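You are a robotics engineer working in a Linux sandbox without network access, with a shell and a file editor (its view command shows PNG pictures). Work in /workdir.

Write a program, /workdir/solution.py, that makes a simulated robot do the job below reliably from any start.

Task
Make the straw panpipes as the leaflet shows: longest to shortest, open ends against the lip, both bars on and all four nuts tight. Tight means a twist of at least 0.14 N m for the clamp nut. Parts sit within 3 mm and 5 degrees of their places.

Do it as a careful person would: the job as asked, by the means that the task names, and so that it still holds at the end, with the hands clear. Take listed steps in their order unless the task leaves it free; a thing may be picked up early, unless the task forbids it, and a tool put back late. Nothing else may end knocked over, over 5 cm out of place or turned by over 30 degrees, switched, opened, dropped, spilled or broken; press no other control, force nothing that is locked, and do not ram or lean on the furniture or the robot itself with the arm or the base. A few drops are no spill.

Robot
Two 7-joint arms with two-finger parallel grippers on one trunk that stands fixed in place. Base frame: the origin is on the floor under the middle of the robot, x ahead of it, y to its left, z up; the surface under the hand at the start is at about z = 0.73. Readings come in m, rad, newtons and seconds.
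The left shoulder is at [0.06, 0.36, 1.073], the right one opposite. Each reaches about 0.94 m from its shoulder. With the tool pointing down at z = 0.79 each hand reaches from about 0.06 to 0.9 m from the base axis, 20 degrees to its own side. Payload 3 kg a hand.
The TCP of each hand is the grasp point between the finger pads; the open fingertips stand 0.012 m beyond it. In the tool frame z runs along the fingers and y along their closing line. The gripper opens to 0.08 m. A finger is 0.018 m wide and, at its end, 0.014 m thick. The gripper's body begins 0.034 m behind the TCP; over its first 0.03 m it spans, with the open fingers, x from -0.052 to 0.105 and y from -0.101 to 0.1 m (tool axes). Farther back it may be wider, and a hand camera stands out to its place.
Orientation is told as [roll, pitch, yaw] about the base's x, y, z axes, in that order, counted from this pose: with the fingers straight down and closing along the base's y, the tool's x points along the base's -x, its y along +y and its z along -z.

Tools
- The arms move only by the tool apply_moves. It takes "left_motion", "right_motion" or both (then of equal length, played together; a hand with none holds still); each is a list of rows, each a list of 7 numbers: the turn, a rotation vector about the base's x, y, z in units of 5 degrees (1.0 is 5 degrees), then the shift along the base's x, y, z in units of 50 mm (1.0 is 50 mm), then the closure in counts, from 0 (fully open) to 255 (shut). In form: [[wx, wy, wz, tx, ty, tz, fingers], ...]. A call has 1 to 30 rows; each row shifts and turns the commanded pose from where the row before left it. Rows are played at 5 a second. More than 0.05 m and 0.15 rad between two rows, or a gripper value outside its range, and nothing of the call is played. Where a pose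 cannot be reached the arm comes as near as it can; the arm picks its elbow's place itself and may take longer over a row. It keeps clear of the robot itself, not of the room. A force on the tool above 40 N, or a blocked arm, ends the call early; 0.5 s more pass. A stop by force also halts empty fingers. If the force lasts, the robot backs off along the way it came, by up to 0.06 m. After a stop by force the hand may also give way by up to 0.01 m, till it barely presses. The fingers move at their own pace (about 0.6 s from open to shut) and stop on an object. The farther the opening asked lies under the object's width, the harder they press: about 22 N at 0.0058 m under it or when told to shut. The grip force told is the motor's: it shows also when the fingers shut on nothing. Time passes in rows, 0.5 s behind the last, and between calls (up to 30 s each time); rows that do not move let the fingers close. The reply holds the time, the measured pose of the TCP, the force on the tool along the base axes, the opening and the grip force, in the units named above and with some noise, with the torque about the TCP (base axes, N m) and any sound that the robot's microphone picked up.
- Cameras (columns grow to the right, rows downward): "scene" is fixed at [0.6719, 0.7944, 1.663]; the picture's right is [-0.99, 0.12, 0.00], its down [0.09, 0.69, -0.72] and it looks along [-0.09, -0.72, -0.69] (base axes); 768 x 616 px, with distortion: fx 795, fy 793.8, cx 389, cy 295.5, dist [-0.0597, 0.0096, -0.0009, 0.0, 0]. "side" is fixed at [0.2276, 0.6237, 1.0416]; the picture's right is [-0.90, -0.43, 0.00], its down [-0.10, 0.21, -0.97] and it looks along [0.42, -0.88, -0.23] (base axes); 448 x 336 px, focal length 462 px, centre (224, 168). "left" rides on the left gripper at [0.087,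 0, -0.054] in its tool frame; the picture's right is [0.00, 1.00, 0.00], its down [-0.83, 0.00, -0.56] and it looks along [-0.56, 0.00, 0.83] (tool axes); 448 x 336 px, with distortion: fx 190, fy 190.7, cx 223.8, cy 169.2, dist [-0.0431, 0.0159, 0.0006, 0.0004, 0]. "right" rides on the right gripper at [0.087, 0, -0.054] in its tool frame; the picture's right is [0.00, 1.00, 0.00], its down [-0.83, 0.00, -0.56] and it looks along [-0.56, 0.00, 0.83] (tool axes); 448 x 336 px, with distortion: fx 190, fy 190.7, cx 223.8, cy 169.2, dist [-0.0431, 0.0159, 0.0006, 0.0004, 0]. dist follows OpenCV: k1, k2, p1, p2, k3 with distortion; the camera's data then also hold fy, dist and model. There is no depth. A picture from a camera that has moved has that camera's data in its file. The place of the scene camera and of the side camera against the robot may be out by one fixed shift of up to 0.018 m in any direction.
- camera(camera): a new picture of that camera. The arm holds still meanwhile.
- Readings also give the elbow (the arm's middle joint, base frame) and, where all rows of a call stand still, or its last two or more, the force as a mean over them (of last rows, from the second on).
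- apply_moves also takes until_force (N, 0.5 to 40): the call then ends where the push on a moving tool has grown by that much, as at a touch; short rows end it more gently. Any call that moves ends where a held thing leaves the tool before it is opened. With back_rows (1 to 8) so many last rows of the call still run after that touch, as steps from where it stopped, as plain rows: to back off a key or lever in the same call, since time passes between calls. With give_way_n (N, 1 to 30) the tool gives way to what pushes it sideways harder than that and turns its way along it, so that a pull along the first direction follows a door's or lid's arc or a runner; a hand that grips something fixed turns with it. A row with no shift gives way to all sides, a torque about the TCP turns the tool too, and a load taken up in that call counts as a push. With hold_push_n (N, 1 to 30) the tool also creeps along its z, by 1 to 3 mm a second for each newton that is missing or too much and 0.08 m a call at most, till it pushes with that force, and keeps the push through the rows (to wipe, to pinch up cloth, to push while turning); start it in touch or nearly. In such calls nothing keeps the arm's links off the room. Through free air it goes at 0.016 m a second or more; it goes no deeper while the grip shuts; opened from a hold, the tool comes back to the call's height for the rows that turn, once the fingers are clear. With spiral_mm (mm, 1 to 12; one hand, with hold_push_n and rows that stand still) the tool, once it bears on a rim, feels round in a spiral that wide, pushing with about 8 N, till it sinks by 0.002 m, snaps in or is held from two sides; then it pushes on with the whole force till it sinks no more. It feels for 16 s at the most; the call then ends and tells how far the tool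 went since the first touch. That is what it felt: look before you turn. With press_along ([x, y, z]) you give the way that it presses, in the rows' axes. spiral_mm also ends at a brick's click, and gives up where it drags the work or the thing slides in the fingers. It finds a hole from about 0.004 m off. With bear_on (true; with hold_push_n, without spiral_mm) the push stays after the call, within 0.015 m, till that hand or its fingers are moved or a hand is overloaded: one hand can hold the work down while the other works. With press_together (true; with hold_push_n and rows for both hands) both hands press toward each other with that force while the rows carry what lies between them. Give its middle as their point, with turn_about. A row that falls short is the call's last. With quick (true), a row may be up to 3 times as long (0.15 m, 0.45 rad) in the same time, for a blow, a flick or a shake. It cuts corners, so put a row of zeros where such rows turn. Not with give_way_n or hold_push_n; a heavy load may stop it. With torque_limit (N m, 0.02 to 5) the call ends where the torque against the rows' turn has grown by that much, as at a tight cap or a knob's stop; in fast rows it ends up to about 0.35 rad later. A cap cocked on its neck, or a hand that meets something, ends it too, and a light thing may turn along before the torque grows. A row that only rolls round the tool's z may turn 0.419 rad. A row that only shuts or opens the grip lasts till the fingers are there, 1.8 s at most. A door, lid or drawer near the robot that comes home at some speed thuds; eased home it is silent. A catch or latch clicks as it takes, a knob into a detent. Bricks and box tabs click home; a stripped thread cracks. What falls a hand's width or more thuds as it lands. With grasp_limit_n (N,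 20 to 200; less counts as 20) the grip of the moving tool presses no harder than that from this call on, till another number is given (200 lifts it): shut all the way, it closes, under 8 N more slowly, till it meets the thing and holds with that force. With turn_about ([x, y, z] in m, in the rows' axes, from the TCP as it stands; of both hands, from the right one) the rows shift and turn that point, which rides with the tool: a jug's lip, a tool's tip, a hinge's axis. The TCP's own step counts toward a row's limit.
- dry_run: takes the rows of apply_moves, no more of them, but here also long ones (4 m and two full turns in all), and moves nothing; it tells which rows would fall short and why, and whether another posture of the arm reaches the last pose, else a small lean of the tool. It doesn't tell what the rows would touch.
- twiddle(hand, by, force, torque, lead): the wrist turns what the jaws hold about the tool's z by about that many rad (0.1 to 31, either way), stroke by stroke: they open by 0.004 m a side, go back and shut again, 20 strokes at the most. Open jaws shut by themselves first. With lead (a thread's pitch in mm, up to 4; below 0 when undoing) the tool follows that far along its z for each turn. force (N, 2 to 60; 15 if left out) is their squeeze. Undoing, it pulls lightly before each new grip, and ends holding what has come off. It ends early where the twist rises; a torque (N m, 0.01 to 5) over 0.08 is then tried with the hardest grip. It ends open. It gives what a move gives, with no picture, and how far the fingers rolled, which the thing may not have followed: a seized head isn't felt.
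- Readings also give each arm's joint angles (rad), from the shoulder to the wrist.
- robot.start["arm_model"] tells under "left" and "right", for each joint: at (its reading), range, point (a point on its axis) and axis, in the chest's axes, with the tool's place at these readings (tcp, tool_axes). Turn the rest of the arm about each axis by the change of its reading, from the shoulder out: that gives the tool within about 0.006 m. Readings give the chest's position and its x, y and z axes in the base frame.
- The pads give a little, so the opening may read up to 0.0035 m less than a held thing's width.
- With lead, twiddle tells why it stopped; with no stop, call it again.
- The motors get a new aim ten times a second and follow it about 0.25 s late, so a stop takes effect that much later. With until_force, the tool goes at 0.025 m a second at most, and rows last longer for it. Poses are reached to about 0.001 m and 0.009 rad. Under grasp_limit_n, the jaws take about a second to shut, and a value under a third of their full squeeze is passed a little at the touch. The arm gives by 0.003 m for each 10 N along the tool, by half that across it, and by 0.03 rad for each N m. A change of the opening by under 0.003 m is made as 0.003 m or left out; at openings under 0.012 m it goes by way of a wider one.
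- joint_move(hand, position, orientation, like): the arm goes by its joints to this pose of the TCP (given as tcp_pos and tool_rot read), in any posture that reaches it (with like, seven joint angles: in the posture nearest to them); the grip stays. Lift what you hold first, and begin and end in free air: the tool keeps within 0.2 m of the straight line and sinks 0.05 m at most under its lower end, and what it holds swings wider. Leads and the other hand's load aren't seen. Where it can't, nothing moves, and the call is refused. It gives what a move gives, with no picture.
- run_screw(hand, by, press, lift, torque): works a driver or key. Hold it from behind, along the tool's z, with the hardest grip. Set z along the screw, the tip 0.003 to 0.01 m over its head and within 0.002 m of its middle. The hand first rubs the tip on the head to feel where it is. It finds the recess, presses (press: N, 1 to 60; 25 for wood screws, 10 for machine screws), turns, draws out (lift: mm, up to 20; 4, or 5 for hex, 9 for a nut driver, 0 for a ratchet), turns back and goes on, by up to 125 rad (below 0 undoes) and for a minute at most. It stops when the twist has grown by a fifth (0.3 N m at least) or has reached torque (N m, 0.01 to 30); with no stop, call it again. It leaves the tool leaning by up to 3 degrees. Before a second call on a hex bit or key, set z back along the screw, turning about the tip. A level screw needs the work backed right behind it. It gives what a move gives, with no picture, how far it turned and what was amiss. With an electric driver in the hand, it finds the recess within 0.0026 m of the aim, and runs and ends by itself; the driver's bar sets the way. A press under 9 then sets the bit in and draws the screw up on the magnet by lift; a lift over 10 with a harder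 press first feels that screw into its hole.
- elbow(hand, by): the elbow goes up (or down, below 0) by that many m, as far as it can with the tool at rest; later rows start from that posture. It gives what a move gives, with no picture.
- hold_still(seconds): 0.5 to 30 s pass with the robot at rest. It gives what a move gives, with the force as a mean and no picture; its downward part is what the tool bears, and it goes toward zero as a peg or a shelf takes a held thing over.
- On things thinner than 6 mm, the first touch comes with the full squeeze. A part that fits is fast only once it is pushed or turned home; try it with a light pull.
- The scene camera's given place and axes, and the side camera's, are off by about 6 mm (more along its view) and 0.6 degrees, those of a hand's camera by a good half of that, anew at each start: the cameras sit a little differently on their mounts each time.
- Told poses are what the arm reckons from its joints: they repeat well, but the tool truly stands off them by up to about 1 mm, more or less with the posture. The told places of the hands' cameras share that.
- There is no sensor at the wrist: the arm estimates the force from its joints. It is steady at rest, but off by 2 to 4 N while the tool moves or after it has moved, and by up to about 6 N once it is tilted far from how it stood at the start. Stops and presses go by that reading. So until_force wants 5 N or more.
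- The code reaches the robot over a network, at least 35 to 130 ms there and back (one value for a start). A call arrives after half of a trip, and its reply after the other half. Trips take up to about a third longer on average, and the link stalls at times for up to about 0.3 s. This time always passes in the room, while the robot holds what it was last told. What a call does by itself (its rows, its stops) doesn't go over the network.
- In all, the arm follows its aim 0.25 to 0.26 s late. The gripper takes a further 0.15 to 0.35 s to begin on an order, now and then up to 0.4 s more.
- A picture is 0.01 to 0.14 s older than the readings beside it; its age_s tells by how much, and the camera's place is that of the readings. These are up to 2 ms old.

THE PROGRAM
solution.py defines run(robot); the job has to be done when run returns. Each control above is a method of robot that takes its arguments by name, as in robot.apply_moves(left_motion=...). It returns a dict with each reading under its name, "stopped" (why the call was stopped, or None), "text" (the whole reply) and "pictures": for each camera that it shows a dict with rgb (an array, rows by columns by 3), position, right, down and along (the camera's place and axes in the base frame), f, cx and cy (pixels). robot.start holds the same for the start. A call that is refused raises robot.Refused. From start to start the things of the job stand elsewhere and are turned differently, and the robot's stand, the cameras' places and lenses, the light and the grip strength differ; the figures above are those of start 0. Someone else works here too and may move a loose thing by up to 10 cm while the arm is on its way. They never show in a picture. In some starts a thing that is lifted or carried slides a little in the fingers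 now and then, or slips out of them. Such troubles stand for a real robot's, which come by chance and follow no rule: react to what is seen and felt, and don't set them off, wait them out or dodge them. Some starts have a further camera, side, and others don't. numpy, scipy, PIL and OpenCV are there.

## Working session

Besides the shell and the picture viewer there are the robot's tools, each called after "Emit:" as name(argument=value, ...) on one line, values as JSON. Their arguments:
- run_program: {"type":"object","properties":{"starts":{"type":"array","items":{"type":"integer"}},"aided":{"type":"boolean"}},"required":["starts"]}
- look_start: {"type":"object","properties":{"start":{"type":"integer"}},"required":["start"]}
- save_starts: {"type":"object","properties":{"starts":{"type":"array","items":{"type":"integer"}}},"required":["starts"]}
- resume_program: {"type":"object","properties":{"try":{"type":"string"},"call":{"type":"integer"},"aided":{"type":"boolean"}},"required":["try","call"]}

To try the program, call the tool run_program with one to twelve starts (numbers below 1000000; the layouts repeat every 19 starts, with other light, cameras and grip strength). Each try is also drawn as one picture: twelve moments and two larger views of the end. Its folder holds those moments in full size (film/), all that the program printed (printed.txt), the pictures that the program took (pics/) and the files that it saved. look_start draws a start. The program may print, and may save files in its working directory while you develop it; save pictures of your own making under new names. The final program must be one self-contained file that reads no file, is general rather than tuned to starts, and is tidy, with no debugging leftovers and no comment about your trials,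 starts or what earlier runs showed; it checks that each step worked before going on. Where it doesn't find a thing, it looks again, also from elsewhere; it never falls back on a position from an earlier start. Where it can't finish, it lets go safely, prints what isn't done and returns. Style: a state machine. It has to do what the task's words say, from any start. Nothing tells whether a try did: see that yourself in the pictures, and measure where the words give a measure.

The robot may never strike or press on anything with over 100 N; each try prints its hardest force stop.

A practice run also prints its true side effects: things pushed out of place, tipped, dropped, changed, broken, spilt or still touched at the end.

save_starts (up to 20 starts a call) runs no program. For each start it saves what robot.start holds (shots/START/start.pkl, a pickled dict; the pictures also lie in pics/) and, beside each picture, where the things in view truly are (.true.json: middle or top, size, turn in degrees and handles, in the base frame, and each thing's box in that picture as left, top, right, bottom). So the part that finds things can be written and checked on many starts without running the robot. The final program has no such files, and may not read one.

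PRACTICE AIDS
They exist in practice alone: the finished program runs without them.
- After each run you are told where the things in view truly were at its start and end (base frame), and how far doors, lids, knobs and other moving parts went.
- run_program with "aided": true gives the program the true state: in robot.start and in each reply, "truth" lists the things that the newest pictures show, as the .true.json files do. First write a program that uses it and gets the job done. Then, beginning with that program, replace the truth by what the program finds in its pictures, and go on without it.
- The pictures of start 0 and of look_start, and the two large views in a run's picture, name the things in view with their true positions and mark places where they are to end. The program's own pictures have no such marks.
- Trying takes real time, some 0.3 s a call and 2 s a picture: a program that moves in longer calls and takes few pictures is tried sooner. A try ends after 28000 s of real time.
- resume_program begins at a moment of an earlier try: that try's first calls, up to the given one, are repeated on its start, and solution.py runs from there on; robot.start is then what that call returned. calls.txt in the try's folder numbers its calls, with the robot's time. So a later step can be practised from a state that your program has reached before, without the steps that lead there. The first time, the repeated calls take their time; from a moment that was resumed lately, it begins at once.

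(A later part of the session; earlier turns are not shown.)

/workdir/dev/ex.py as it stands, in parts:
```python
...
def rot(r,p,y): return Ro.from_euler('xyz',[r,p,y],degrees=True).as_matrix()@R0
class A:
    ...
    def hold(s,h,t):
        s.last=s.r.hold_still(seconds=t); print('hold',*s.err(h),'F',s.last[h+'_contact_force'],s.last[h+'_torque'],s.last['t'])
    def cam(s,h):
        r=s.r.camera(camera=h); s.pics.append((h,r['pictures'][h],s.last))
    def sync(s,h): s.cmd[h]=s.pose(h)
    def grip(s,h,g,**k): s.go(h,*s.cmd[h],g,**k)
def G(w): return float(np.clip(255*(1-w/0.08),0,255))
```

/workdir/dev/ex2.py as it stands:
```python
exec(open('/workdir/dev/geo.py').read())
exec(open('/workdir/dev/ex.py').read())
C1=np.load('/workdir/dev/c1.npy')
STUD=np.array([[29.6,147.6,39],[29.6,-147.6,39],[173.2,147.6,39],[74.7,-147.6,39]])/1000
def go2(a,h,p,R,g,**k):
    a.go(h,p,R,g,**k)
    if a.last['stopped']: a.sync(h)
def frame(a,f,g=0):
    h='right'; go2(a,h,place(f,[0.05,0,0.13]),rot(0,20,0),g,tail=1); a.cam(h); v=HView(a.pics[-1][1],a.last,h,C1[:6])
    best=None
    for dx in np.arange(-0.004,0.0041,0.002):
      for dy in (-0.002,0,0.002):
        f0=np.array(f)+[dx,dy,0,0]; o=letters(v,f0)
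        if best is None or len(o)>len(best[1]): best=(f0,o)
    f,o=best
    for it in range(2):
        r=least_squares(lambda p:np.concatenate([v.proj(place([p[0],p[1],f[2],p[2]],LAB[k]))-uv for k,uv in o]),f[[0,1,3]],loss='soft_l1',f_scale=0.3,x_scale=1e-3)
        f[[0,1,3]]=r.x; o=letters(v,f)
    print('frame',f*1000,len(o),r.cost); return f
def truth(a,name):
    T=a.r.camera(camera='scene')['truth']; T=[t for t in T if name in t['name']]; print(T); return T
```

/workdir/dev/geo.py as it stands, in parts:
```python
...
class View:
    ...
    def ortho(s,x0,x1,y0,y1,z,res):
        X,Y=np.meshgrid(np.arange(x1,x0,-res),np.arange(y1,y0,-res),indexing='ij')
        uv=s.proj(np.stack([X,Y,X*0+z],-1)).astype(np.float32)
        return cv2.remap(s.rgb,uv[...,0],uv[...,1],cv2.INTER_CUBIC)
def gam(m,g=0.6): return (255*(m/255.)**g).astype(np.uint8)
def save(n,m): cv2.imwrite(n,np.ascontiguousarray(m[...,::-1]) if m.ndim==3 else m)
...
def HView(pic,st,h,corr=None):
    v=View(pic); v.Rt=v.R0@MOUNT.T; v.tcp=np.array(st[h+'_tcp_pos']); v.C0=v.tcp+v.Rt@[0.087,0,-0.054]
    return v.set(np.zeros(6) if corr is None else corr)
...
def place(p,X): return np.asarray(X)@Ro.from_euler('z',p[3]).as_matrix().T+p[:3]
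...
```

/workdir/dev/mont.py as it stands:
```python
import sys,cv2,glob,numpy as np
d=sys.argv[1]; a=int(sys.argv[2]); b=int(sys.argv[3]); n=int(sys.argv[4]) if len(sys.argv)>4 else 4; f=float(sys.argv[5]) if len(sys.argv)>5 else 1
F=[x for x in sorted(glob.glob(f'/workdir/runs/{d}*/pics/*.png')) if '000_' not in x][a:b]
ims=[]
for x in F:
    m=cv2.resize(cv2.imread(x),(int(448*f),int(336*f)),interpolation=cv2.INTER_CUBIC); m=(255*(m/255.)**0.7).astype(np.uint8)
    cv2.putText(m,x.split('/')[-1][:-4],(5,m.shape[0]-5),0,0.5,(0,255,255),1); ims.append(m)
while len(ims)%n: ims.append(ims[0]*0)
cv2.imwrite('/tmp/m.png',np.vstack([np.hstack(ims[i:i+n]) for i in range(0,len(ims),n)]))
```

View /workdir/start0/pics/000_scene.png

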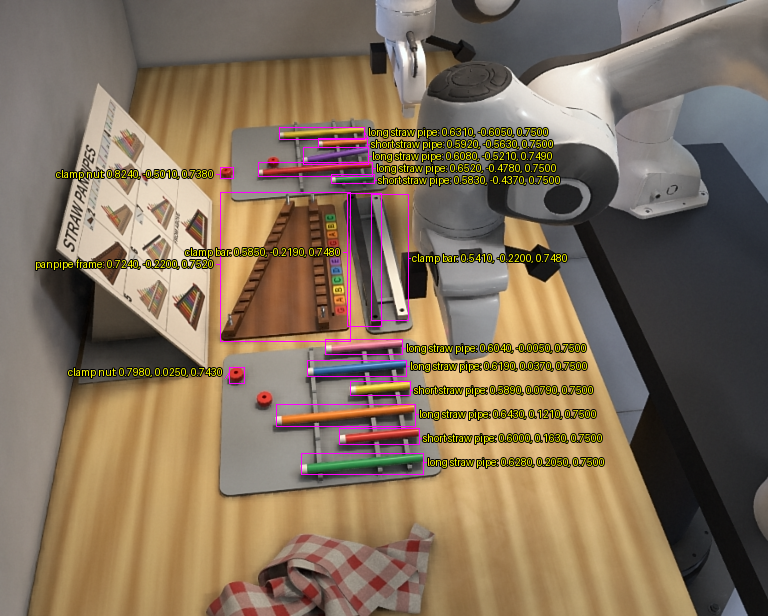

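View /workdir/runs/007_start0/film.png

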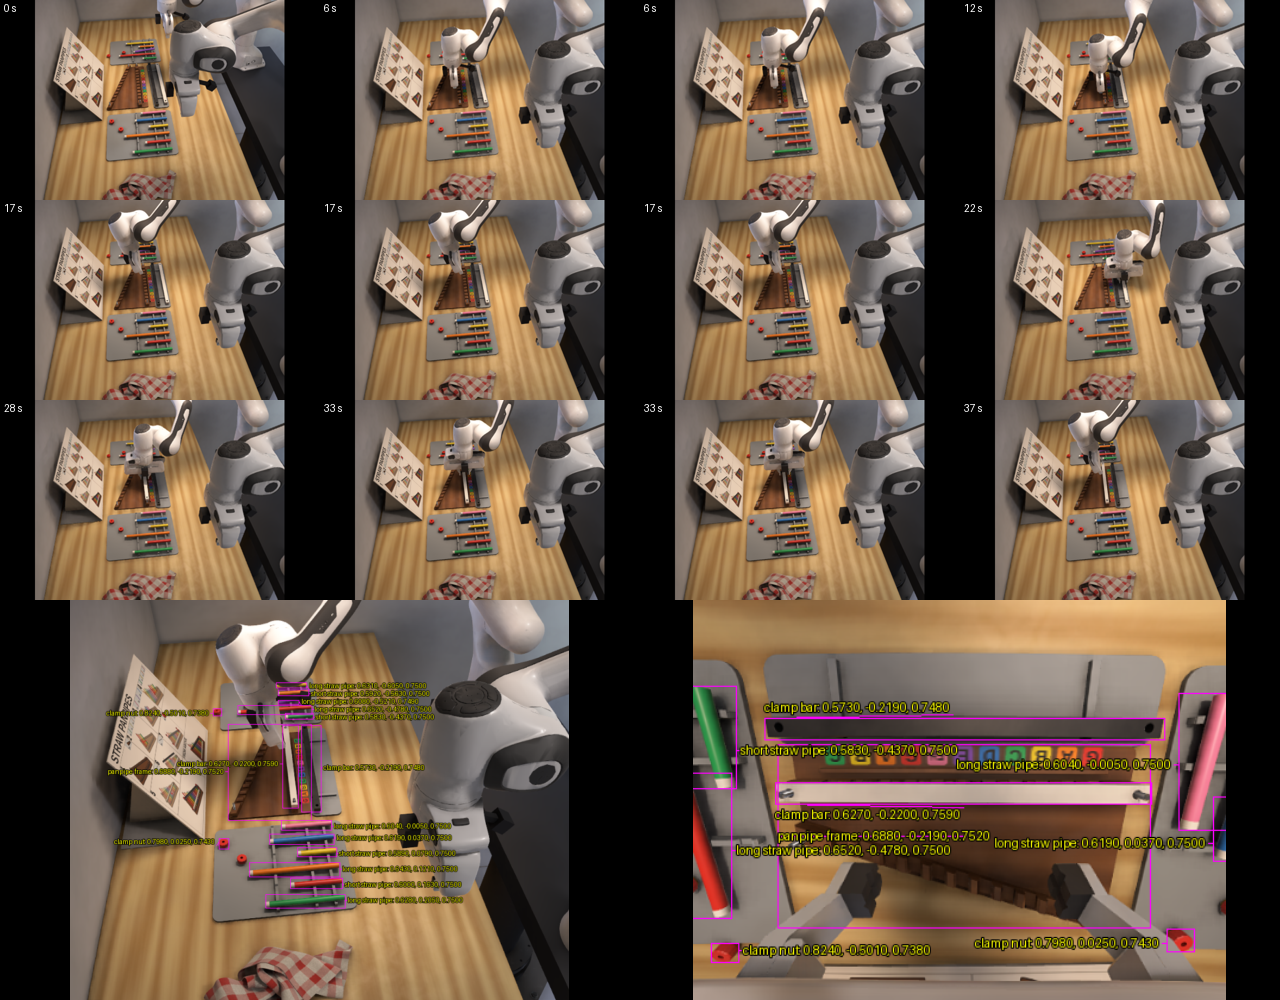

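```bash
cd /workdir; cat shots/0/pics/*scene*.true.json | python3 -c "
import json,sys
d=json.load(sys.stdin)
for t in (d if isinstance(d,list) else d.get('things',d)): print(t)"; ls shots/0/pics; cat shots/0/pics/*right*.true.json | head -c 3000
```

```text
{'name': 'panpipe frame', 'centre': [0.724, -0.22, 0.752], 'size': [0.324, 0.203, 0.045], 'yaw': -90.0, 'tilt': 0, 'foot_top_z': [0.73, 0.775], 'box': [220, 192, 350, 341]}
{'name': 'long straw pipe', 'centre': [0.652, -0.478, 0.75], 'size': [0.012, 0.012, 0.219], 'yaw': -89.0, 'tilt': 90, 'foot_top_z': [0.744, 0.756], 'box': [258, 162, 372, 176]}
{'name': 'long straw pipe', 'centre': [0.643, 0.121, 0.75], 'size': [0.012, 0.012, 0.195], 'yaw': -90.0, 'tilt': 90, 'foot_top_z': [0.744, 0.756], 'box': [276, 404, 415, 426]}
{'name': 'long straw pipe', 'centre': [0.631, -0.605, 0.75], 'size': [0.012, 0.012, 0.174], 'yaw': -89.0, 'tilt': 90, 'foot_top_z': [0.744, 0.756], 'box': [279, 127, 364, 139]}
{'name': 'long straw pipe', 'centre': [0.628, 0.205, 0.75], 'size': [0.012, 0.012, 0.164], 'yaw': -90.0, 'tilt': 90, 'foot_top_z': [0.744, 0.756], 'box': [301, 453, 423, 474]}
{'name': 'long straw pipe', 'centre': [0.619, 0.037, 0.75], 'size': [0.012, 0.012, 0.146], 'yaw': -90.0, 'tilt': 90, 'foot_top_z': [0.744, 0.756], 'box': [307, 360, 406, 376]}
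{'name': 'long straw pipe', 'centre': [0.608, -0.521, 0.749], 'size': [0.012, 0.012, 0.13], 'yaw': -89.0, 'tilt': 97, 'foot_top_z': [0.736, 0.763], 'box': [303, 147, 368, 164]}
{'name': 'long straw pipe', 'centre': [0.604, -0.005, 0.75], 'size': [0.012, 0.012, 0.116], 'yaw': -90.0, 'tilt': 90, 'foot_top_z': [0.744, 0.756], 'box': [325, 339, 402, 354]}
{'name': 'short straw pipe', 'centre': [0.6, 0.163, 0.75], 'size': [0.012, 0.012, 0.109], 'yaw': -90.0, 'tilt': 90, 'foot_top_z': [0.744, 0.756], 'box': [339, 428, 419, 444]}
{'name': 'short straw pipe', 'centre': [0.592, -0.563, 0.75], 'size': [0.012, 0.012, 0.097], 'yaw': -89.0, 'tilt': 90, 'foot_top_z': [0.744, 0.756], 'box': [318, 138, 367, 147]}
{'name': 'short straw pipe', 'centre': [0.589, 0.079, 0.75], 'size': [0.012, 0.012, 0.087], 'yaw': -90.0, 'tilt': 90, 'foot_top_z': [0.744, 0.756], 'box': [350, 381, 410, 395]}
{'name': 'short straw pipe', 'centre': [0.583, -0.437, 0.75], 'size': [0.012, 0.012, 0.082], 'yaw': -89.0, 'tilt': 90, 'foot_top_z': [0.744, 0.756], 'box': [331, 174, 374, 183]}
{'name': 'clamp bar', 'centre': [0.541, -0.22, 0.748], 'size': [0.318, 0.016, 0.01], 'yaw': -88.0, 'tilt': 0, 'foot_top_z': [0.743, 0.753], 'box': [371, 194, 408, 320]}
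{'name': 'clamp bar', 'centre': [0.585, -0.219, 0.748], 'size': [0.334, 0.016, 0.01], 'yaw': -88.0, 'tilt': 0, 'foot_top_z': [0.743, 0.753], 'box': [347, 193, 381, 326]}
{'name': 'clamp nut', 'centre': [0.798, 0.025, 0.743], 'size': [0.022, 0.022, 0.014], 'yaw': -90.0, 'tilt': 0, 'foot_top_z': [0.736, 0.75], 'box': [229, 367, 244, 383]}
{'name': 'clamp nut', 'centre': [0.824, -0.501, 0.738], 'size': [0.022, 0.022, 0.014], 'yaw': -47.0, 'tilt': 12, 'foot_top_z': [0.728, 0.748], 'box': [220, 167, 233, 178]}
000_left.json
000_left.png
000_left.true.json
000_right.json
000_right.png
000_right.true.json
000_scene.json
000_scene.png
000_scene.true.json
000_side.json
000_side.png
000_side.true.json
{"time_s": 0.0, "things": [{"name": "panpipe frame", "centre": [0.724, -0.22, 0.752], "size": [0.324, 0.203, 0.045], "yaw": -90.0, "tilt": 0, "foot_top_z": [0.73, 0.775], "box": [188, 160, 346, 225]}, {"name": "long straw pipe", "centre": [0.652, -0.478, 0.75], "size": [0.012, 0.012, 0.219], "yaw": -89.0, "tilt": 90, "foot_top_z": [0.744, 0.756], "box": [122, 125, 156, 216]}, {"name": "long straw pipe", "centre": [0.643, 0.121, 0.75], "size": [0.012, 0.012, 0.195], "yaw": -90.0, "tilt": 90, "foot_top_z": [0.744, 0.756], "box": [403, 142, 453, 211]}, {"name": "long straw pipe", "centre": [0.631, -0.605, 0.75], "size": [0.012, 0.012, 0.174], "yaw": -89.0, "tilt": 90, "foot_top_z": [0.744, 0.756], "box": [52, 126, 98, 202]}, {"name": "long straw pipe", "centre": [0.628, 0.205, 0.75], "size": [0.012, 0.012, 0.164], "yaw": -90.0, "tilt": 90, "foot_top_z": [0.744, 0.756], "box": [447, 192, 453, 201]}, {"name": "long straw pipe", "centre": [0.619, 0.037, 0.75], "size": [0.012, 0.012, 0.146], "yaw": -90.0, "tilt": 90, "foot_top_z": [0.744, 0.756], "box": [378, 128, 424, 195]}, {"name": "long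 straw pipe", "centre": [0.608, -0.521, 0.749], "size": [0.012, 0.012, 0.13], "yaw": -89.0, "tilt": 97, "foot_top_z": [0.736, 0.763], "box": [96, 127, 130, 184]}, {"name": "long straw pipe", "centre": [0.604, -0.005, 0.75], "size": [0.012, 0.012, 0.116], "yaw": -90.0, "tilt": 90, "foot_top_z": [0.744, 0.756], "box": [365, 128, 401, 183]}, {"name": "short straw pipe", "centre": [0.6, 0.163, 0.75], "size": [0.012, 0.012, 0.109], "yaw": -90.0, "tilt": 90, "foot_top_z": [0.744, 0.756], "box": [445, 169, 453, 181]}, {"name": "short straw pipe", "centre": [0.592, -0.563, 0.75], "size": [0.012, 0.012, 0.097], "yaw": -89.0, "tilt": 90, "foot_top_z": [0.744, 0.756], "box": [76, 125, 103, 174]}, {"name": "short straw pipe", "centre": [0.589, 0.079, 0.75], "size": [0.012, 0.012, 0.087], "yaw": -90.0, "tilt": 90, "foot_top_z": [0.744, 0.756], "box": [411, 128, 448, 173]}, {"name": "short straw pipe", "centre": [0.583, -0.437, 0.75], "size": [0.012, 0.012, 0.082], "yaw": -89.0, "tilt": 90, "foot_top_z": [0.744, 0.756], "box": [146, 124, 163, 168]}, {"name": "clamp bar", "centre": [0.541, -0.22, 0.748], "size": [0.318, 0.016, 0.01], "yaw": -88.0, "tilt": 0, "foot_top_z": [0.743, 0.753], "box": [183, 117, 371, 134]}, {"name": "clamp bar", "centre": [0.585, -0.219, 0.748], "size": [0.334, 0.016, 0.01], "yaw": -88.0, "tilt": 0, "foot_top_z": [0.743, 0.753], "box": [182, 141, 365, 155]}, {"name": "clamp nut", "centre": [0.798, 0.025, 0.743], "size": [0.022, 0.022, 0.014], "yaw": -90.0, "tilt": 0, "foot_top_z": [0.736, 0.75], "box": [350, 218, 362, 227]}, {"name": "clamp nut", "centre": [0.824, -0.501, 0.738], "size": [0.022, 0.022, 0.014], "yaw": -47.0, "tilt": 12, "foot_top_z": [0.728, 0.748]}]}
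```

Emit:
save_starts(starts=[19,20,21,22,23,24,25,26,27,28,29,30,31,32,33,34,35,36,37])

```text
shots/19: start.pkl, pics/000_scene.true.json, pics/000_right.true.json, pics/000_left.true.json, pics/000_side.true.json
shots/20: start.pkl, pics/000_scene.true.json, pics/000_right.true.json, pics/000_left.true.json, pics/000_side.true.json
shots/21: start.pkl, pics/000_scene.true.json, pics/000_right.true.json, pics/000_left.true.json, pics/000_side.true.json
shots/22: start.pkl, pics/000_scene.true.json, pics/000_right.true.json, pics/000_left.true.json, pics/000_side.true.json
shots/23: start.pkl, pics/000_scene.true.json, pics/000_right.true.json, pics/000_left.true.json, pics/000_side.true.json
shots/24: start.pkl, pics/000_scene.true.json, pics/000_right.true.json, pics/000_left.true.json, pics/000_side.true.json
shots/25: start.pkl, pics/000_scene.true.json, pics/000_right.true.json, pics/000_left.true.json, pics/000_side.true.json
shots/26: start.pkl, pics/000_scene.true.json, pics/000_right.true.json, pics/000_left.true.json, pics/000_side.true.json
shots/27: start.pkl, pics/000_scene.true.json, pics/000_right.true.json, pics/000_left.true.json, pics/000_side.true.json
shots/28: start.pkl, pics/000_scene.true.json, pics/000_right.true.json, pics/000_left.true.json, pics/000_side.true.json
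shots/29: start.pkl, pics/000_scene.true.json, pics/000_right.true.json, pics/000_left.true.json, pics/000_side.true.json
shots/30: start.pkl, pics/000_scene.true.json, pics/000_right.true.json, pics/000_left.true.json, pics/000_side.true.json
shots/31: start.pkl, pics/000_scene.true.json, pics/000_right.true.json, pics/000_left.true.json, pics/000_side.true.json
shots/32: start.pkl, pics/000_scene.true.json, pics/000_right.true.json, pics/000_left.true.json, pics/000_side.true.json
shots/33: start.pkl, pics/000_scene.true.json, pics/000_right.true.json, pics/000_left.true.json, pics/000_side.true.json
shots/34: start.pkl, pics/000_scene.true.json, pics/000_right.true.json, pics/000_left.true.json, pics/000_side.true.json
shots/35: start.pkl, pics/000_scene.true.json, pics/000_right.true.json, pics/000_left.true.json, pics/000_side.true.json
shots/36: start.pkl, pics/000_scene.true.json, pics/000_right.true.json, pics/000_left.true.json, pics/000_side.true.json
shots/37: start.pkl, pics/000_scene.true.json, pics/000_right.true.json, pics/000_left.true.json, pics/000_side.true.json
```

```bash
cd /workdir; cat > dev/tt.py <<'E'
import json,glob,sys
def things(n):
    T={}
    for f in glob.glob(f'/workdir/shots/{n}/pics/*.true.json'):
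        for t in json.load(open(f))['things']:
            T[(t['name'],tuple(t['centre']))]=t
    return list(T.values())
if __name__=='__main__':
  for l in range(19):
    for n in (l,l+19):
        T=things(n); f=[t for t in T if 'frame' in t['name']][0]
        print(n,f['centre'][:2],f['yaw'],[(t['centre'],t['tilt']) for t in T if 'nut' in t['name']])
E
python3 dev/tt.py
```

```text
0 [0.724, -0.22] -90.0 [([0.798, 0.025, 0.743], 0), ([0.824, -0.501, 0.738], 12)]
19 [0.723, -0.22] -90.0 [([0.798, 0.025, 0.743], 0), ([0.824, -0.501, 0.738], 12)]
1 [0.724, -0.22] -90.0 [([0.795, 0.045, 0.743], 0), ([0.812, -0.451, 0.743], 0)]
20 [0.724, -0.22] -90.0 [([0.795, 0.045, 0.743], 0), ([0.812, -0.451, 0.743], 0)]
2 [0.724, -0.22] -90.0 [([0.743, 0.038, 0.743], 0), ([0.711, -0.434, 0.743], 0)]
21 [0.723, -0.22] -90.0 [([0.743, 0.038, 0.743], 0), ([0.711, -0.434, 0.743], 0)]
3 [0.724, -0.22] -90.0 [([0.708, 0.001, 0.743], 0), ([0.798, -0.465, 0.743], 0)]
22 [0.723, -0.22] -90.0 [([0.708, 0.001, 0.743], 0), ([0.798, -0.465, 0.743], 0)]
4 [0.724, -0.22] -90.0 [([0.758, 0.044, 0.743], 0), ([0.804, -0.49, 0.743], 0)]
23 [0.724, -0.22] -90.0 [([0.758, 0.044, 0.743], 0), ([0.804, -0.49, 0.743], 0)]
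5 [0.725, -0.209] -90.0 [([0.74, 0.043, 0.743], 0), ([0.799, -0.488, 0.743], 0)]
24 [0.725, -0.209] -90.0 [([0.74, 0.043, 0.743], 0), ([0.799, -0.488, 0.743], 0)]
6 [0.724, -0.22] -90.0 [([0.714, 0.001, 0.743], 0), ([0.798, -0.465, 0.743], 0)]
25 [0.724, -0.22] -90.0 [([0.714, 0.001, 0.743], 0), ([0.798, -0.465, 0.743], 0)]
7 [0.724, -0.32] -90.0 [([0.809, -0.064, 0.743], 0), ([0.806, -0.537, 0.743], 0)]
26 [0.724, -0.32] -90.0 [([0.809, -0.064, 0.743], 0), ([0.806, -0.537, 0.743], 0)]
8 [0.722, -0.233] -90.0 [([0.727, 0.004, 0.743], 0), ([0.737, -0.436, 0.743], 0)]
27 [0.722, -0.233] -90.0 [([0.727, 0.004, 0.743], 0), ([0.737, -0.436, 0.743], 0)]
9 [0.724, -0.22] -90.0 [([0.786, 0.041, 0.743], 0), ([0.727, -0.433, 0.743], 0)]
28 [0.723, -0.22] -90.0 [([0.786, 0.041, 0.743], 0), ([0.727, -0.433, 0.743], 0)]
10 [0.773, -0.22] -90.0 [([0.789, 0.051, 0.743], 0), ([0.852, -0.494, 0.743], 0)]
29 [0.773, -0.22] -90.0 [([0.789, 0.051, 0.743], 0), ([0.852, -0.494, 0.743], 0)]
11 [0.724, -0.27] -90.0 [([0.72, -0.018, 0.743], 0), ([0.739, -0.487, 0.743], 0)]
30 [0.723, -0.27] -90.0 [([0.72, -0.018, 0.743], 0), ([0.739, -0.487, 0.743], 0)]
12 [0.724, -0.17] -90.0 [([0.837, 0.08, 0.74], 90), ([0.781, -0.386, 0.743], 0)]
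31 [0.724, -0.17] -90.0 [([0.837, 0.08, 0.74], 90), ([0.781, -0.386, 0.743], 0)]
13 [0.723, -0.32] -90.0 [([0.827, -0.077, 0.738], 12), ([0.802, -0.549, 0.743], 0)]
32 [0.724, -0.32] -90.0 [([0.827, -0.077, 0.738], 12), ([0.802, -0.549, 0.743], 0)]
14 [0.723, -0.288] -90.0 [([0.807, -0.006, 0.743], 0), ([0.791, -0.571, 0.743], 0)]
33 [0.723, -0.288] -90.0 [([0.807, -0.006, 0.743], 0), ([0.791, -0.571, 0.743], 0)]
15 [0.724, -0.22] -90.0 [([0.783, 0.009, 0.743], 0), ([0.758, -0.43, 0.743], 0)]
34 [0.724, -0.22] -90.0 [([0.783, 0.009, 0.743], 0), ([0.758, -0.43, 0.743], 0)]
16 [0.723, -0.17] -90.0 [([0.722, 0.088, 0.743], 0), ([0.789, -0.402, 0.743], 0)]
35 [0.724, -0.17] -90.0 [([0.722, 0.088, 0.743], 0), ([0.789, -0.402, 0.743], 0)]
17 [0.724, -0.22] -90.0 [([0.764, 0.015, 0.743], 0), ([0.811, -0.452, 0.743], 0)]
36 [0.724, -0.22] -90.0 [([0.764, 0.015, 0.743], 0), ([0.811, -0.452, 0.743], 0)]
18 [0.773, -0.12] -90.0 [([0.817, 0.107, 0.743], 0), ([0.834, -0.33, 0.743], 0)]
37 [0.773, -0.12] -90.0 [([0.817, 0.107, 0.743], 0), ([0.834, -0.33, 0.743], 0)]
```

```bash
cd /workdir; cat > /tmp/a.py <<'E'
exec(open('/workdir/dev/geo.py').read())
import sys; sys.path.insert(0,'/workdir/dev'); from tt import things
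ims=[]
for n in range(19):
    st=pickle.load(open(f'shots/{n}/start.pkl','rb')); v=View(st['pictures']['scene'])
    f=[t for t in things(n) if 'frame' in t['name']][0]['centre']
    m=v.ortho(f[0]-0.10,f[0]+0.16,f[1]-0.46,f[1]+0.50,0.745,0.0015); m=gam(m,0.7).copy()
    cv2.putText(m,str(n),(5,20),0,0.7,(0,255,255),2); ims.append(m[:173,:640])
ims.append(ims[0]*0)
save('/tmp/m.png',np.vstack([np.hstack(ims[i:i+2]) for i in range(0,20,2)]))
E
python3 /tmp/a.py
```

```text
(no output)
```

View /tmp/m.png

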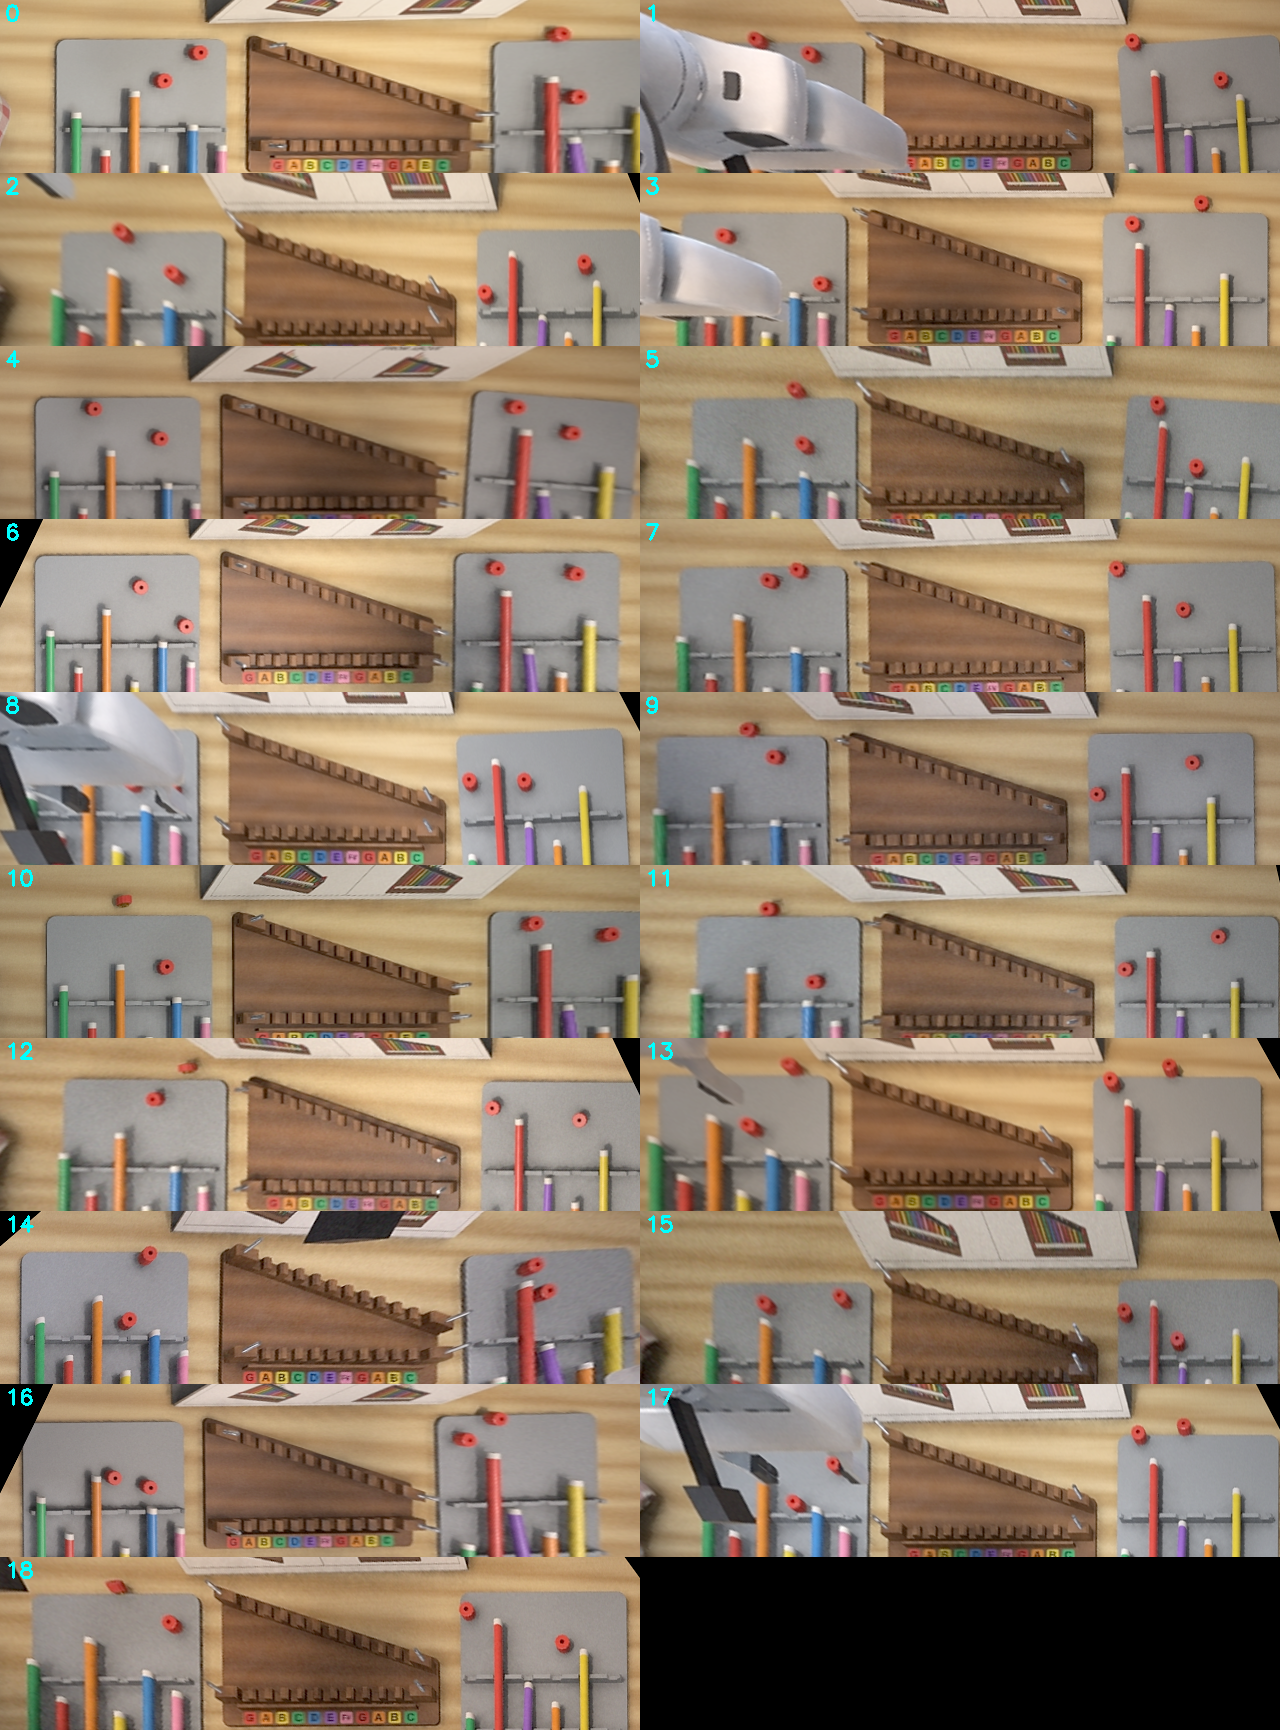

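```bash
cd /workdir; cat >> dev/ex2.py <<'E'
def nut_simple(v,c,z):
    res=0.0002; m=v.ortho(c[0]-0.03,c[0]+0.03,c[1]-0.03,c[1]+0.03,z,res).astype(np.float32)
    red=(m[...,0]>1.9*m[...,1])&(m[...,0]>60)
    n,lab,st,cen=cv2.connectedComponentsWithStats((~red).astype(np.uint8))
    o=[(i,cen[i]) for i in range(1,n) if 200<st[i,4]<1500 and min(st[i,:2])>0]
    i,q=min(o,key=lambda t:np.linalg.norm(t[1]-150))
    return np.array([c[0]+0.03-q[1]*res,c[1]+0.03-q[0]*res,z])
def show(r): print(r['text'])
E
cat > solution.py <<'E'
exec(open('/workdir/dev/ex2.py').read())
def run(robot):
    a=A(robot) if 'right_tcp_pos' in robot.start else None
    if a is None:
        robot.start.update(robot.hold_still(seconds=0.5)); a=A(robot)
    h='right'; V=rot(0,0,0); f=np.array([0.59716,-0.21951,0.73597,-0.0028])
    go2(a,h,[0.755,-0.52,0.83],V,G(0.036),tail=1); a.cam(h); v=HView(a.pics[-1][1],a.last,h,C1[:6])
    c=nut_simple(v,[0.745,-0.515],0.75); print(c)
    go2(a,h,c+[0,0,0.03],rot(0,0,90),G(0.036),tail=1); a.cam(h); v=HView(a.pics[-1][1],a.last,h,C1[:6])
    c=nut_simple(v,c,0.75); print(c)
    R=rot(0,0,90)
    go2(a,h,c,R,G(0.036),step=0.01,tail=1); a.cam(h)
    a.grip(h,255); a.hold(h,0.5); a.cam(h)
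    go2(a,h,c+[0,0,0.07],R,255); a.cam(h)
    s=place(f,STUD[1]); R=rot(0,0,0)
    go2(a,h,s+[0,0,0.035],R,255); go2(a,h,s+[0,0,0.02],R,255,step=0.005,tail=1); a.cam(h)
    pickle.dump(a.pics,open('pics5.pkl','wb'))
    for k in range(1,8):
        go2(a,h,s+[0,0,0.02-0.002*k],R,255,step=0.001,tail=2,until_force=8)
        if a.last['stopped']: break
    a.cam(h); truth(a,'nut')
    for k in range(6):
        a.last=robot.twiddle(hand=h,by=6.28,lead=1.0,force=15,torque=0.08); show(a.last); a.sync(h); a.cam(h); truth(a,'nut')
E
```

```text
(no output)
```

Emit:
resume_program(try="007_start0", call=34, aided=true)

```text
start 0: the program ran to its end; ended at 251 s after 41 calls; force stops 0; side effects: none; picture: runs/009_start0/film.png
truly, at the start (base frame, m): panpipe frame middle [0.724, -0.22, 0.752], turned -90.0 degrees; long straw pipe middle [0.652, -0.478, 0.75], turned -89.0 degrees; long straw pipe middle [0.643, 0.121, 0.75], turned -90.0 degrees; long straw pipe middle [0.631, -0.605, 0.75], turned -89.0 degrees; long straw pipe middle [0.628, 0.205, 0.75], turned -90.0 degrees; long straw pipe middle [0.619, 0.037, 0.75], turned -90.0 degrees; long straw pipe middle [0.608, -0.521, 0.749], turned -89.0 degrees; long straw pipe middle [0.604, -0.005, 0.75], turned -90.0 degrees; short straw pipe middle [0.6, 0.163, 0.75], turned -90.0 degrees; short straw pipe middle [0.592, -0.563, 0.75], turned -89.0 degrees; short straw pipe middle [0.589, 0.079, 0.75], turned -90.0 degrees; short straw pipe middle [0.583, -0.437, 0.75], turned -89.0 degrees; clamp bar middle [0.541, -0.22, 0.748], turned -88.0 degrees; clamp bar middle [0.585, -0.219, 0.748], turned -88.0 degrees; clamp nut middle [0.798, 0.025, 0.743], turned -90.0 degrees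; clamp nut middle [0.824, -0.501, 0.738], turned -47.0 degrees
truly, at the end (base frame, m): panpipe frame middle [0.688, -0.224, 0.752], turned -91.0 degrees; long straw pipe middle [0.652, -0.478, 0.75], turned -89.0 degrees; long straw pipe middle [0.643, 0.121, 0.75], turned -90.0 degrees; long straw pipe middle [0.631, -0.605, 0.75], turned -89.0 degrees; long straw pipe middle [0.628, 0.205, 0.75], turned -90.0 degrees; long straw pipe middle [0.619, 0.037, 0.75], turned -90.0 degrees; long straw pipe middle [0.609, -0.521, 0.749], turned -89.0 degrees; long straw pipe middle [0.604, -0.005, 0.75], turned -90.0 degrees; short straw pipe middle [0.6, 0.163, 0.75], turned -90.0 degrees; short straw pipe middle [0.592, -0.563, 0.75], turned -89.0 degrees; short straw pipe middle [0.589, 0.079, 0.75], turned -90.0 degrees; short straw pipe middle [0.583, -0.437, 0.75], turned -89.0 degrees; clamp bar middle [0.627, -0.223, 0.759], turned -91.0 degrees; clamp bar middle [0.57, -0.219, 0.748], turned -91.0 degrees; clamp nut middle [0.798, 0.025, 0.743], turned -90.0 degrees; clamp nut middle [0.824, -0.501, 0.738], turned -47.0 degrees
ame': 'clamp nut', 'centre': [0.798, 0.025, 0.743], 'size': [0.022, 0.022, 0.014], 'yaw': -90.0, 'tilt': 0, 'foot_top_z': [0.736, 0.75]}, {'name': 'clamp nut', 'centre': [0.824, -0.501, 0.738], 'size': [0.022, 0.022, 0.014], 'yaw': -47.0, 'tilt': 12, 'foot_top_z': [0.728, 0.748]}]
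t: 220.1
left_tcp_pos: [0.4507, 0.3488, 1.05]
left_tool_rot: [0.0, 0.0, 0.0]
left_contact_force: [-0.5, 1.6, 1.2]
left_mean force: [-0.5, 1.67, 1.16]
left_torque: [-0.12, -0.03, 0.02]
left_grip_width: 0.0801
left_gripper_force: 0.1
left_joint angles: [0.063, -0.457, -0.033, 2.592, -0.017, 1.007, 0.044]
left_elbow: [-0.0051, 0.3671, 1.3931]
right_tcp_pos: [0.6236, -0.3707, 0.7798]
right_tool_rot: [0.01, 0.025, 0.012]
right_contact_force: [-0.7, 0.0, 1.3]
right_mean force: [-0.65, -0.12, 1.35]
right_torque: [0.09, 0.07, 0.05]
right_grip_width: 0.0339
right_gripper_force: 0.1
right_joint angles: [-0.021, 0.559, 0.0, 2.126, 0.021, 0.482, -0.051]
right_elbow: [0.297, -0.3651, 1.2969]
chest position: [-0.0, -0.0002, 1.073]
chest axes: [[1.0, 0.0, 0.0], [0.0, 1.0, 0.0], [0.0, 0.0, 1.0]]
fingers rolled: 6.283
strokes: 4
[{'name': 'clamp nut', 'centre': [0.798, 0.025, 0.743], 'size': [0.022, 0.022, 0.014], 'yaw': -90.0, 'tilt': 0, 'foot_top_z': [0.736, 0.75]}, {'name': 'clamp nut', 'centre': [0.824, -0.501, 0.738], 'size': [0.022, 0.022, 0.014], 'yaw': -47.0, 'tilt': 12, 'foot_top_z': [0.728, 0.748]}]
t: 251.2
left_tcp_pos: [0.4507, 0.3488, 1.05]
left_tool_rot: [0.0, 0.0, 0.0]
left_contact_force: [0.1, 0.6, 0.4]
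left_mean force: [0.14, 0.59, 0.43]
left_torque: [-0.1, 0.02, 0.04]
left_grip_width: 0.0801
left_gripper_force: 0.1
left_joint angles: [0.063, -0.457, -0.033, 2.594, -0.017, 1.007, 0.044]
left_elbow: [-0.0051, 0.3671, 1.3931]
right_tcp_pos: [0.6234, -0.371, 0.7792]
right_tool_rot: [0.017, 0.03, 0.012]
right_contact_force: [-1.3, -0.6, 1.2]
right_mean force: [-1.27, -0.68, 1.21]
right_torque: [0.12, 0.03, 0.12]
right_grip_width: 0.0339
right_gripper_force: 0.0
right_joint angles: [-0.024, 0.56, 0.003, 2.122, 0.03, 0.489, -0.059]
right_elbow: [0.2979, -0.3658, 1.2972]
chest position: [-0.0, -0.0002, 1.073]
chest axes: [[1.0, 0.0, 0.0], [0.0, 1.0, 0.0], [0.0, 0.0, 1.0]]
fingers rolled: 6.283
strokes: 4
[{'name': 'clamp nut', 'centre': [0.798, 0.025, 0.743], 'size': [0.022, 0.022, 0.014], 'yaw': -90.0, 'tilt': 0, 'foot_top_z': [0.736, 0.75]}, {'name': 'clamp nut', 'centre': [0.824, -0.501, 0.738], 'size': [0.022, 0.022, 0.014], 'yaw': -47.0, 'tilt': 12, 'foot_top_z': [0.728, 0.748]}]
```

```bash
cd /workdir; grep -v "^left_\|^chest\|^\[{\|elbow\|joint" runs/009_start0/printed.txt | cut -c1-220; cat runs/009_start0/calls.txt | tail -42 | tr '\n' ';'; python3 dev/mont.py 009 0 20 4
```

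```text
go right [ 0.755 -0.52   0.83 ] err [ 0.   0.  -0.5] [0. 5. 0.] None F [-2.0, 0.3, 2.1] [0.03, -0.03, 0.04] w 0.036 0.0 1.87 39.4
[ 0.7322 -0.5188  0.75  ]
go right [ 0.7322 -0.5188  0.78  ] err [ 0.3716  0.1814 -0.4   ] [-2.     -0.0012  1.2037] None F [0.8, -2.7, 1.4] [0.42, 0.2, 0.15] w 0.036 0.1 2.35 43.1
[ 0.7323 -0.519   0.75  ]
go right [ 0.7323 -0.519   0.75  ] err [ 0.301   0.3528 -0.5   ] [-2.      0.0008 -0.7963] None F [-0.4, -0.3, 1.0] [0.09, 0.08, 0.08] w 0.036 0.0 1.1 44.7
go right [ 0.7323 -0.519   0.75  ] err [ 0.301   0.4528 -0.4   ] [-2.      0.0008 -0.7963] None F [-0.4, -0.4, 1.0] [0.11, 0.07, 0.09] w 0.0213 21.9 1.45 46.0
hold [ 0.301   0.4528 -0.4   ] [-2.      0.0008 -0.7963] F [-0.4, -0.3, 1.0] [0.09, 0.07, 0.09] 47.0
go right [ 0.7323 -0.519   0.82  ] err [-0.199   0.3528 -0.7   ] [-2.      0.0008 -0.7963] None F [-3.1, -0.6, 1.9] [0.11, -0.17, 0.14] w 0.0213 21.7 1.52 48.2
go right [ 0.6263 -0.3672  0.81  ] err [-0.1466 -0.6077 -0.67  ] [2.997  2.0045 2.997 ] None F [0.1, -1.4, 0.5] [0.15, 0.13, 0.17] w 0.0213 21.8 4.22 51.6
go right [ 0.6263 -0.3672  0.795 ] err [-0.0466 -0.6077 -0.87  ] [2.994  4.0045 2.994 ] None F [-1.7, -1.8, 2.4] [0.23, -0.08, 0.09] w 0.0213 21.7 1.85 53.2
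go right [ 0.6263 -0.3672  0.793 ] err [ 0.1534 -0.5077 -0.97  ] [2.994  4.0045 2.994 ] None F [-1.8, -0.1, 2.3] [0.07, -0.1, 0.09] w 0.0213 22.4 1.65 54.8
go right [ 0.6263 -0.3672  0.791 ] err [ 0.0534 -0.4077 -1.07  ] [2.994  4.0045 2.994 ] None F [-2.9, 0.8, 1.6] [-0.03, -0.21, 0.07] w 0.0213 22.3 1.64 56.4
go right [ 0.6263 -0.3672  0.789 ] err [ 0.2534 -0.5077 -0.37  ] [2.994  4.0045 2.994 ] None F [-2.0, -0.5, 1.8] [0.1, -0.12, 0.09] w 0.0213 21.7 1.62 58.0
go right [ 0.6263 -0.3672  0.787 ] err [ 0.3534 -0.6077 -0.67  ] [2.994  4.0045 2.994 ] None F [-1.9, -0.3, 2.2] [0.09, -0.15, 0.04] w 0.0213 22.0 1.97 59.5
go right [ 0.6263 -0.3672  0.785 ] err [-0.0466 -0.5077 -1.27  ] [2.994  4.0045 2.994 ] None F [-2.3, -0.2, 1.1] [0.05, -0.15, 0.07] w 0.0213 21.8 2.83 61.1
go right [ 0.6263 -0.3672  0.783 ] err [ 0.0534 -0.5077  0.63  ] [2.99   4.0075 4.994 ] None F [-4.1, 0.0, 7.0] [0.06, -0.13, 0.07] w 0.0213 22.0 2.16 62.7
go right [ 0.6263 -0.3672  0.781 ] err [ 0.1534 -0.5077  2.63  ] [2.99   4.0075 4.994 ] None F [-5.9, -0.1, 11.4] [0.06, -0.1, 0.07] w 0.0213 22.3 2.3 64.2
t: 94.0
right_tcp_pos: [0.6264, -0.3684, 0.7829]
right_tool_rot: [0.007, 0.007, 0.009]
right_contact_force: [-0.8, 0.7, 0.3]
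right_mean force: [-0.71, 0.89, 0.25]
right_torque: [-0.01, -0.05, 0.05]
right_grip_width: 0.0343
right_gripper_force: 0.0
fingers rolled: 6.283
strokes: 4
t: 125.3
right_tcp_pos: [0.6265, -0.3688, 0.7825]
right_tool_rot: [0.009, 0.014, 0.014]
right_contact_force: [1.2, -0.6, 2.1]
right_mean force: [1.15, -0.68, 2.04]
right_torque: [0.05, 0.23, 0.12]
right_grip_width: 0.0343
right_gripper_force: 0.0
fingers rolled: 6.283
strokes: 4
t: 156.5
right_tcp_pos: [0.6256, -0.3698, 0.7816]
right_tool_rot: [0.008, 0.021, 0.014]
right_contact_force: [-0.1, -1.2, 1.6]
right_mean force: [-0.21, -1.26, 1.53]
right_torque: [0.2, 0.19, -0.01]
right_grip_width: 0.0343
right_gripper_force: 0.0
fingers rolled: 6.283
strokes: 4
t: 188.1
right_tcp_pos: [0.6257, -0.3701, 0.7806]
right_tool_rot: [0.01, 0.024, 0.009]
right_contact_force: [-1.7, -1.4, 1.8]
right_mean force: [-1.7, -1.42, 1.77]
right_torque: [0.16, -0.14, 0.15]
right_grip_width: 0.0343
right_gripper_force: 0.2
fingers rolled: 6.283
strokes: 4
t: 220.1
right_tcp_pos: [0.6236, -0.3707, 0.7798]
right_tool_rot: [0.01, 0.025, 0.012]
right_contact_force: [-0.7, 0.0, 1.3]
right_mean force: [-0.65, -0.12, 1.35]
right_torque: [0.09, 0.07, 0.05]
right_grip_width: 0.0339
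right_gripper_force: 0.1
fingers rolled: 6.283
strokes: 4
t: 251.2
right_tcp_pos: [0.6234, -0.371, 0.7792]
right_tool_rot: [0.017, 0.03, 0.012]
right_contact_force: [-1.3, -0.6, 1.2]
right_mean force: [-1.27, -0.68, 1.21]
right_torque: [0.12, 0.03, 0.12]
right_grip_width: 0.0339
right_gripper_force: 0.0
fingers rolled: 6.283
strokes: 4
34 36.7 s camera;35 39.4 s apply_moves;36 39.5 s camera;37 43.1 s apply_moves;38 43.1 s camera;39 44.7 s apply_moves;40 44.8 s camera;41 46.0 s apply_moves;42 47.0 s hold_still;43 47.1 s camera;44 48.2 s apply_moves;45 48.3 s camera;46 51.6 s apply_moves;47 53.2 s apply_moves;48 53.3 s camera;49 54.8 s apply_moves;50 56.4 s apply_moves;51 58.0 s apply_moves;52 59.5 s apply_moves;53 61.1 s apply_moves;54 62.7 s apply_moves;55 64.2 s apply_moves;56 64.3 s camera;57 64.5 s camera;58 94.0 s twiddle;59 94.1 s camera;60 94.2 s camera;61 125.3 s twiddle;62 125.3 s camera;63 125.4 s camera;64 156.5 s twiddle;65 156.6 s camera;66 156.6 s camera;67 188.1 s twiddle;68 188.2 s camera;69 188.2 s camera;70 220.1 s twiddle;71 220.1 s camera;72 220.2 s camera;73 251.2 s twiddle;74 251.3 s camera;75 251.4 s camera;
```

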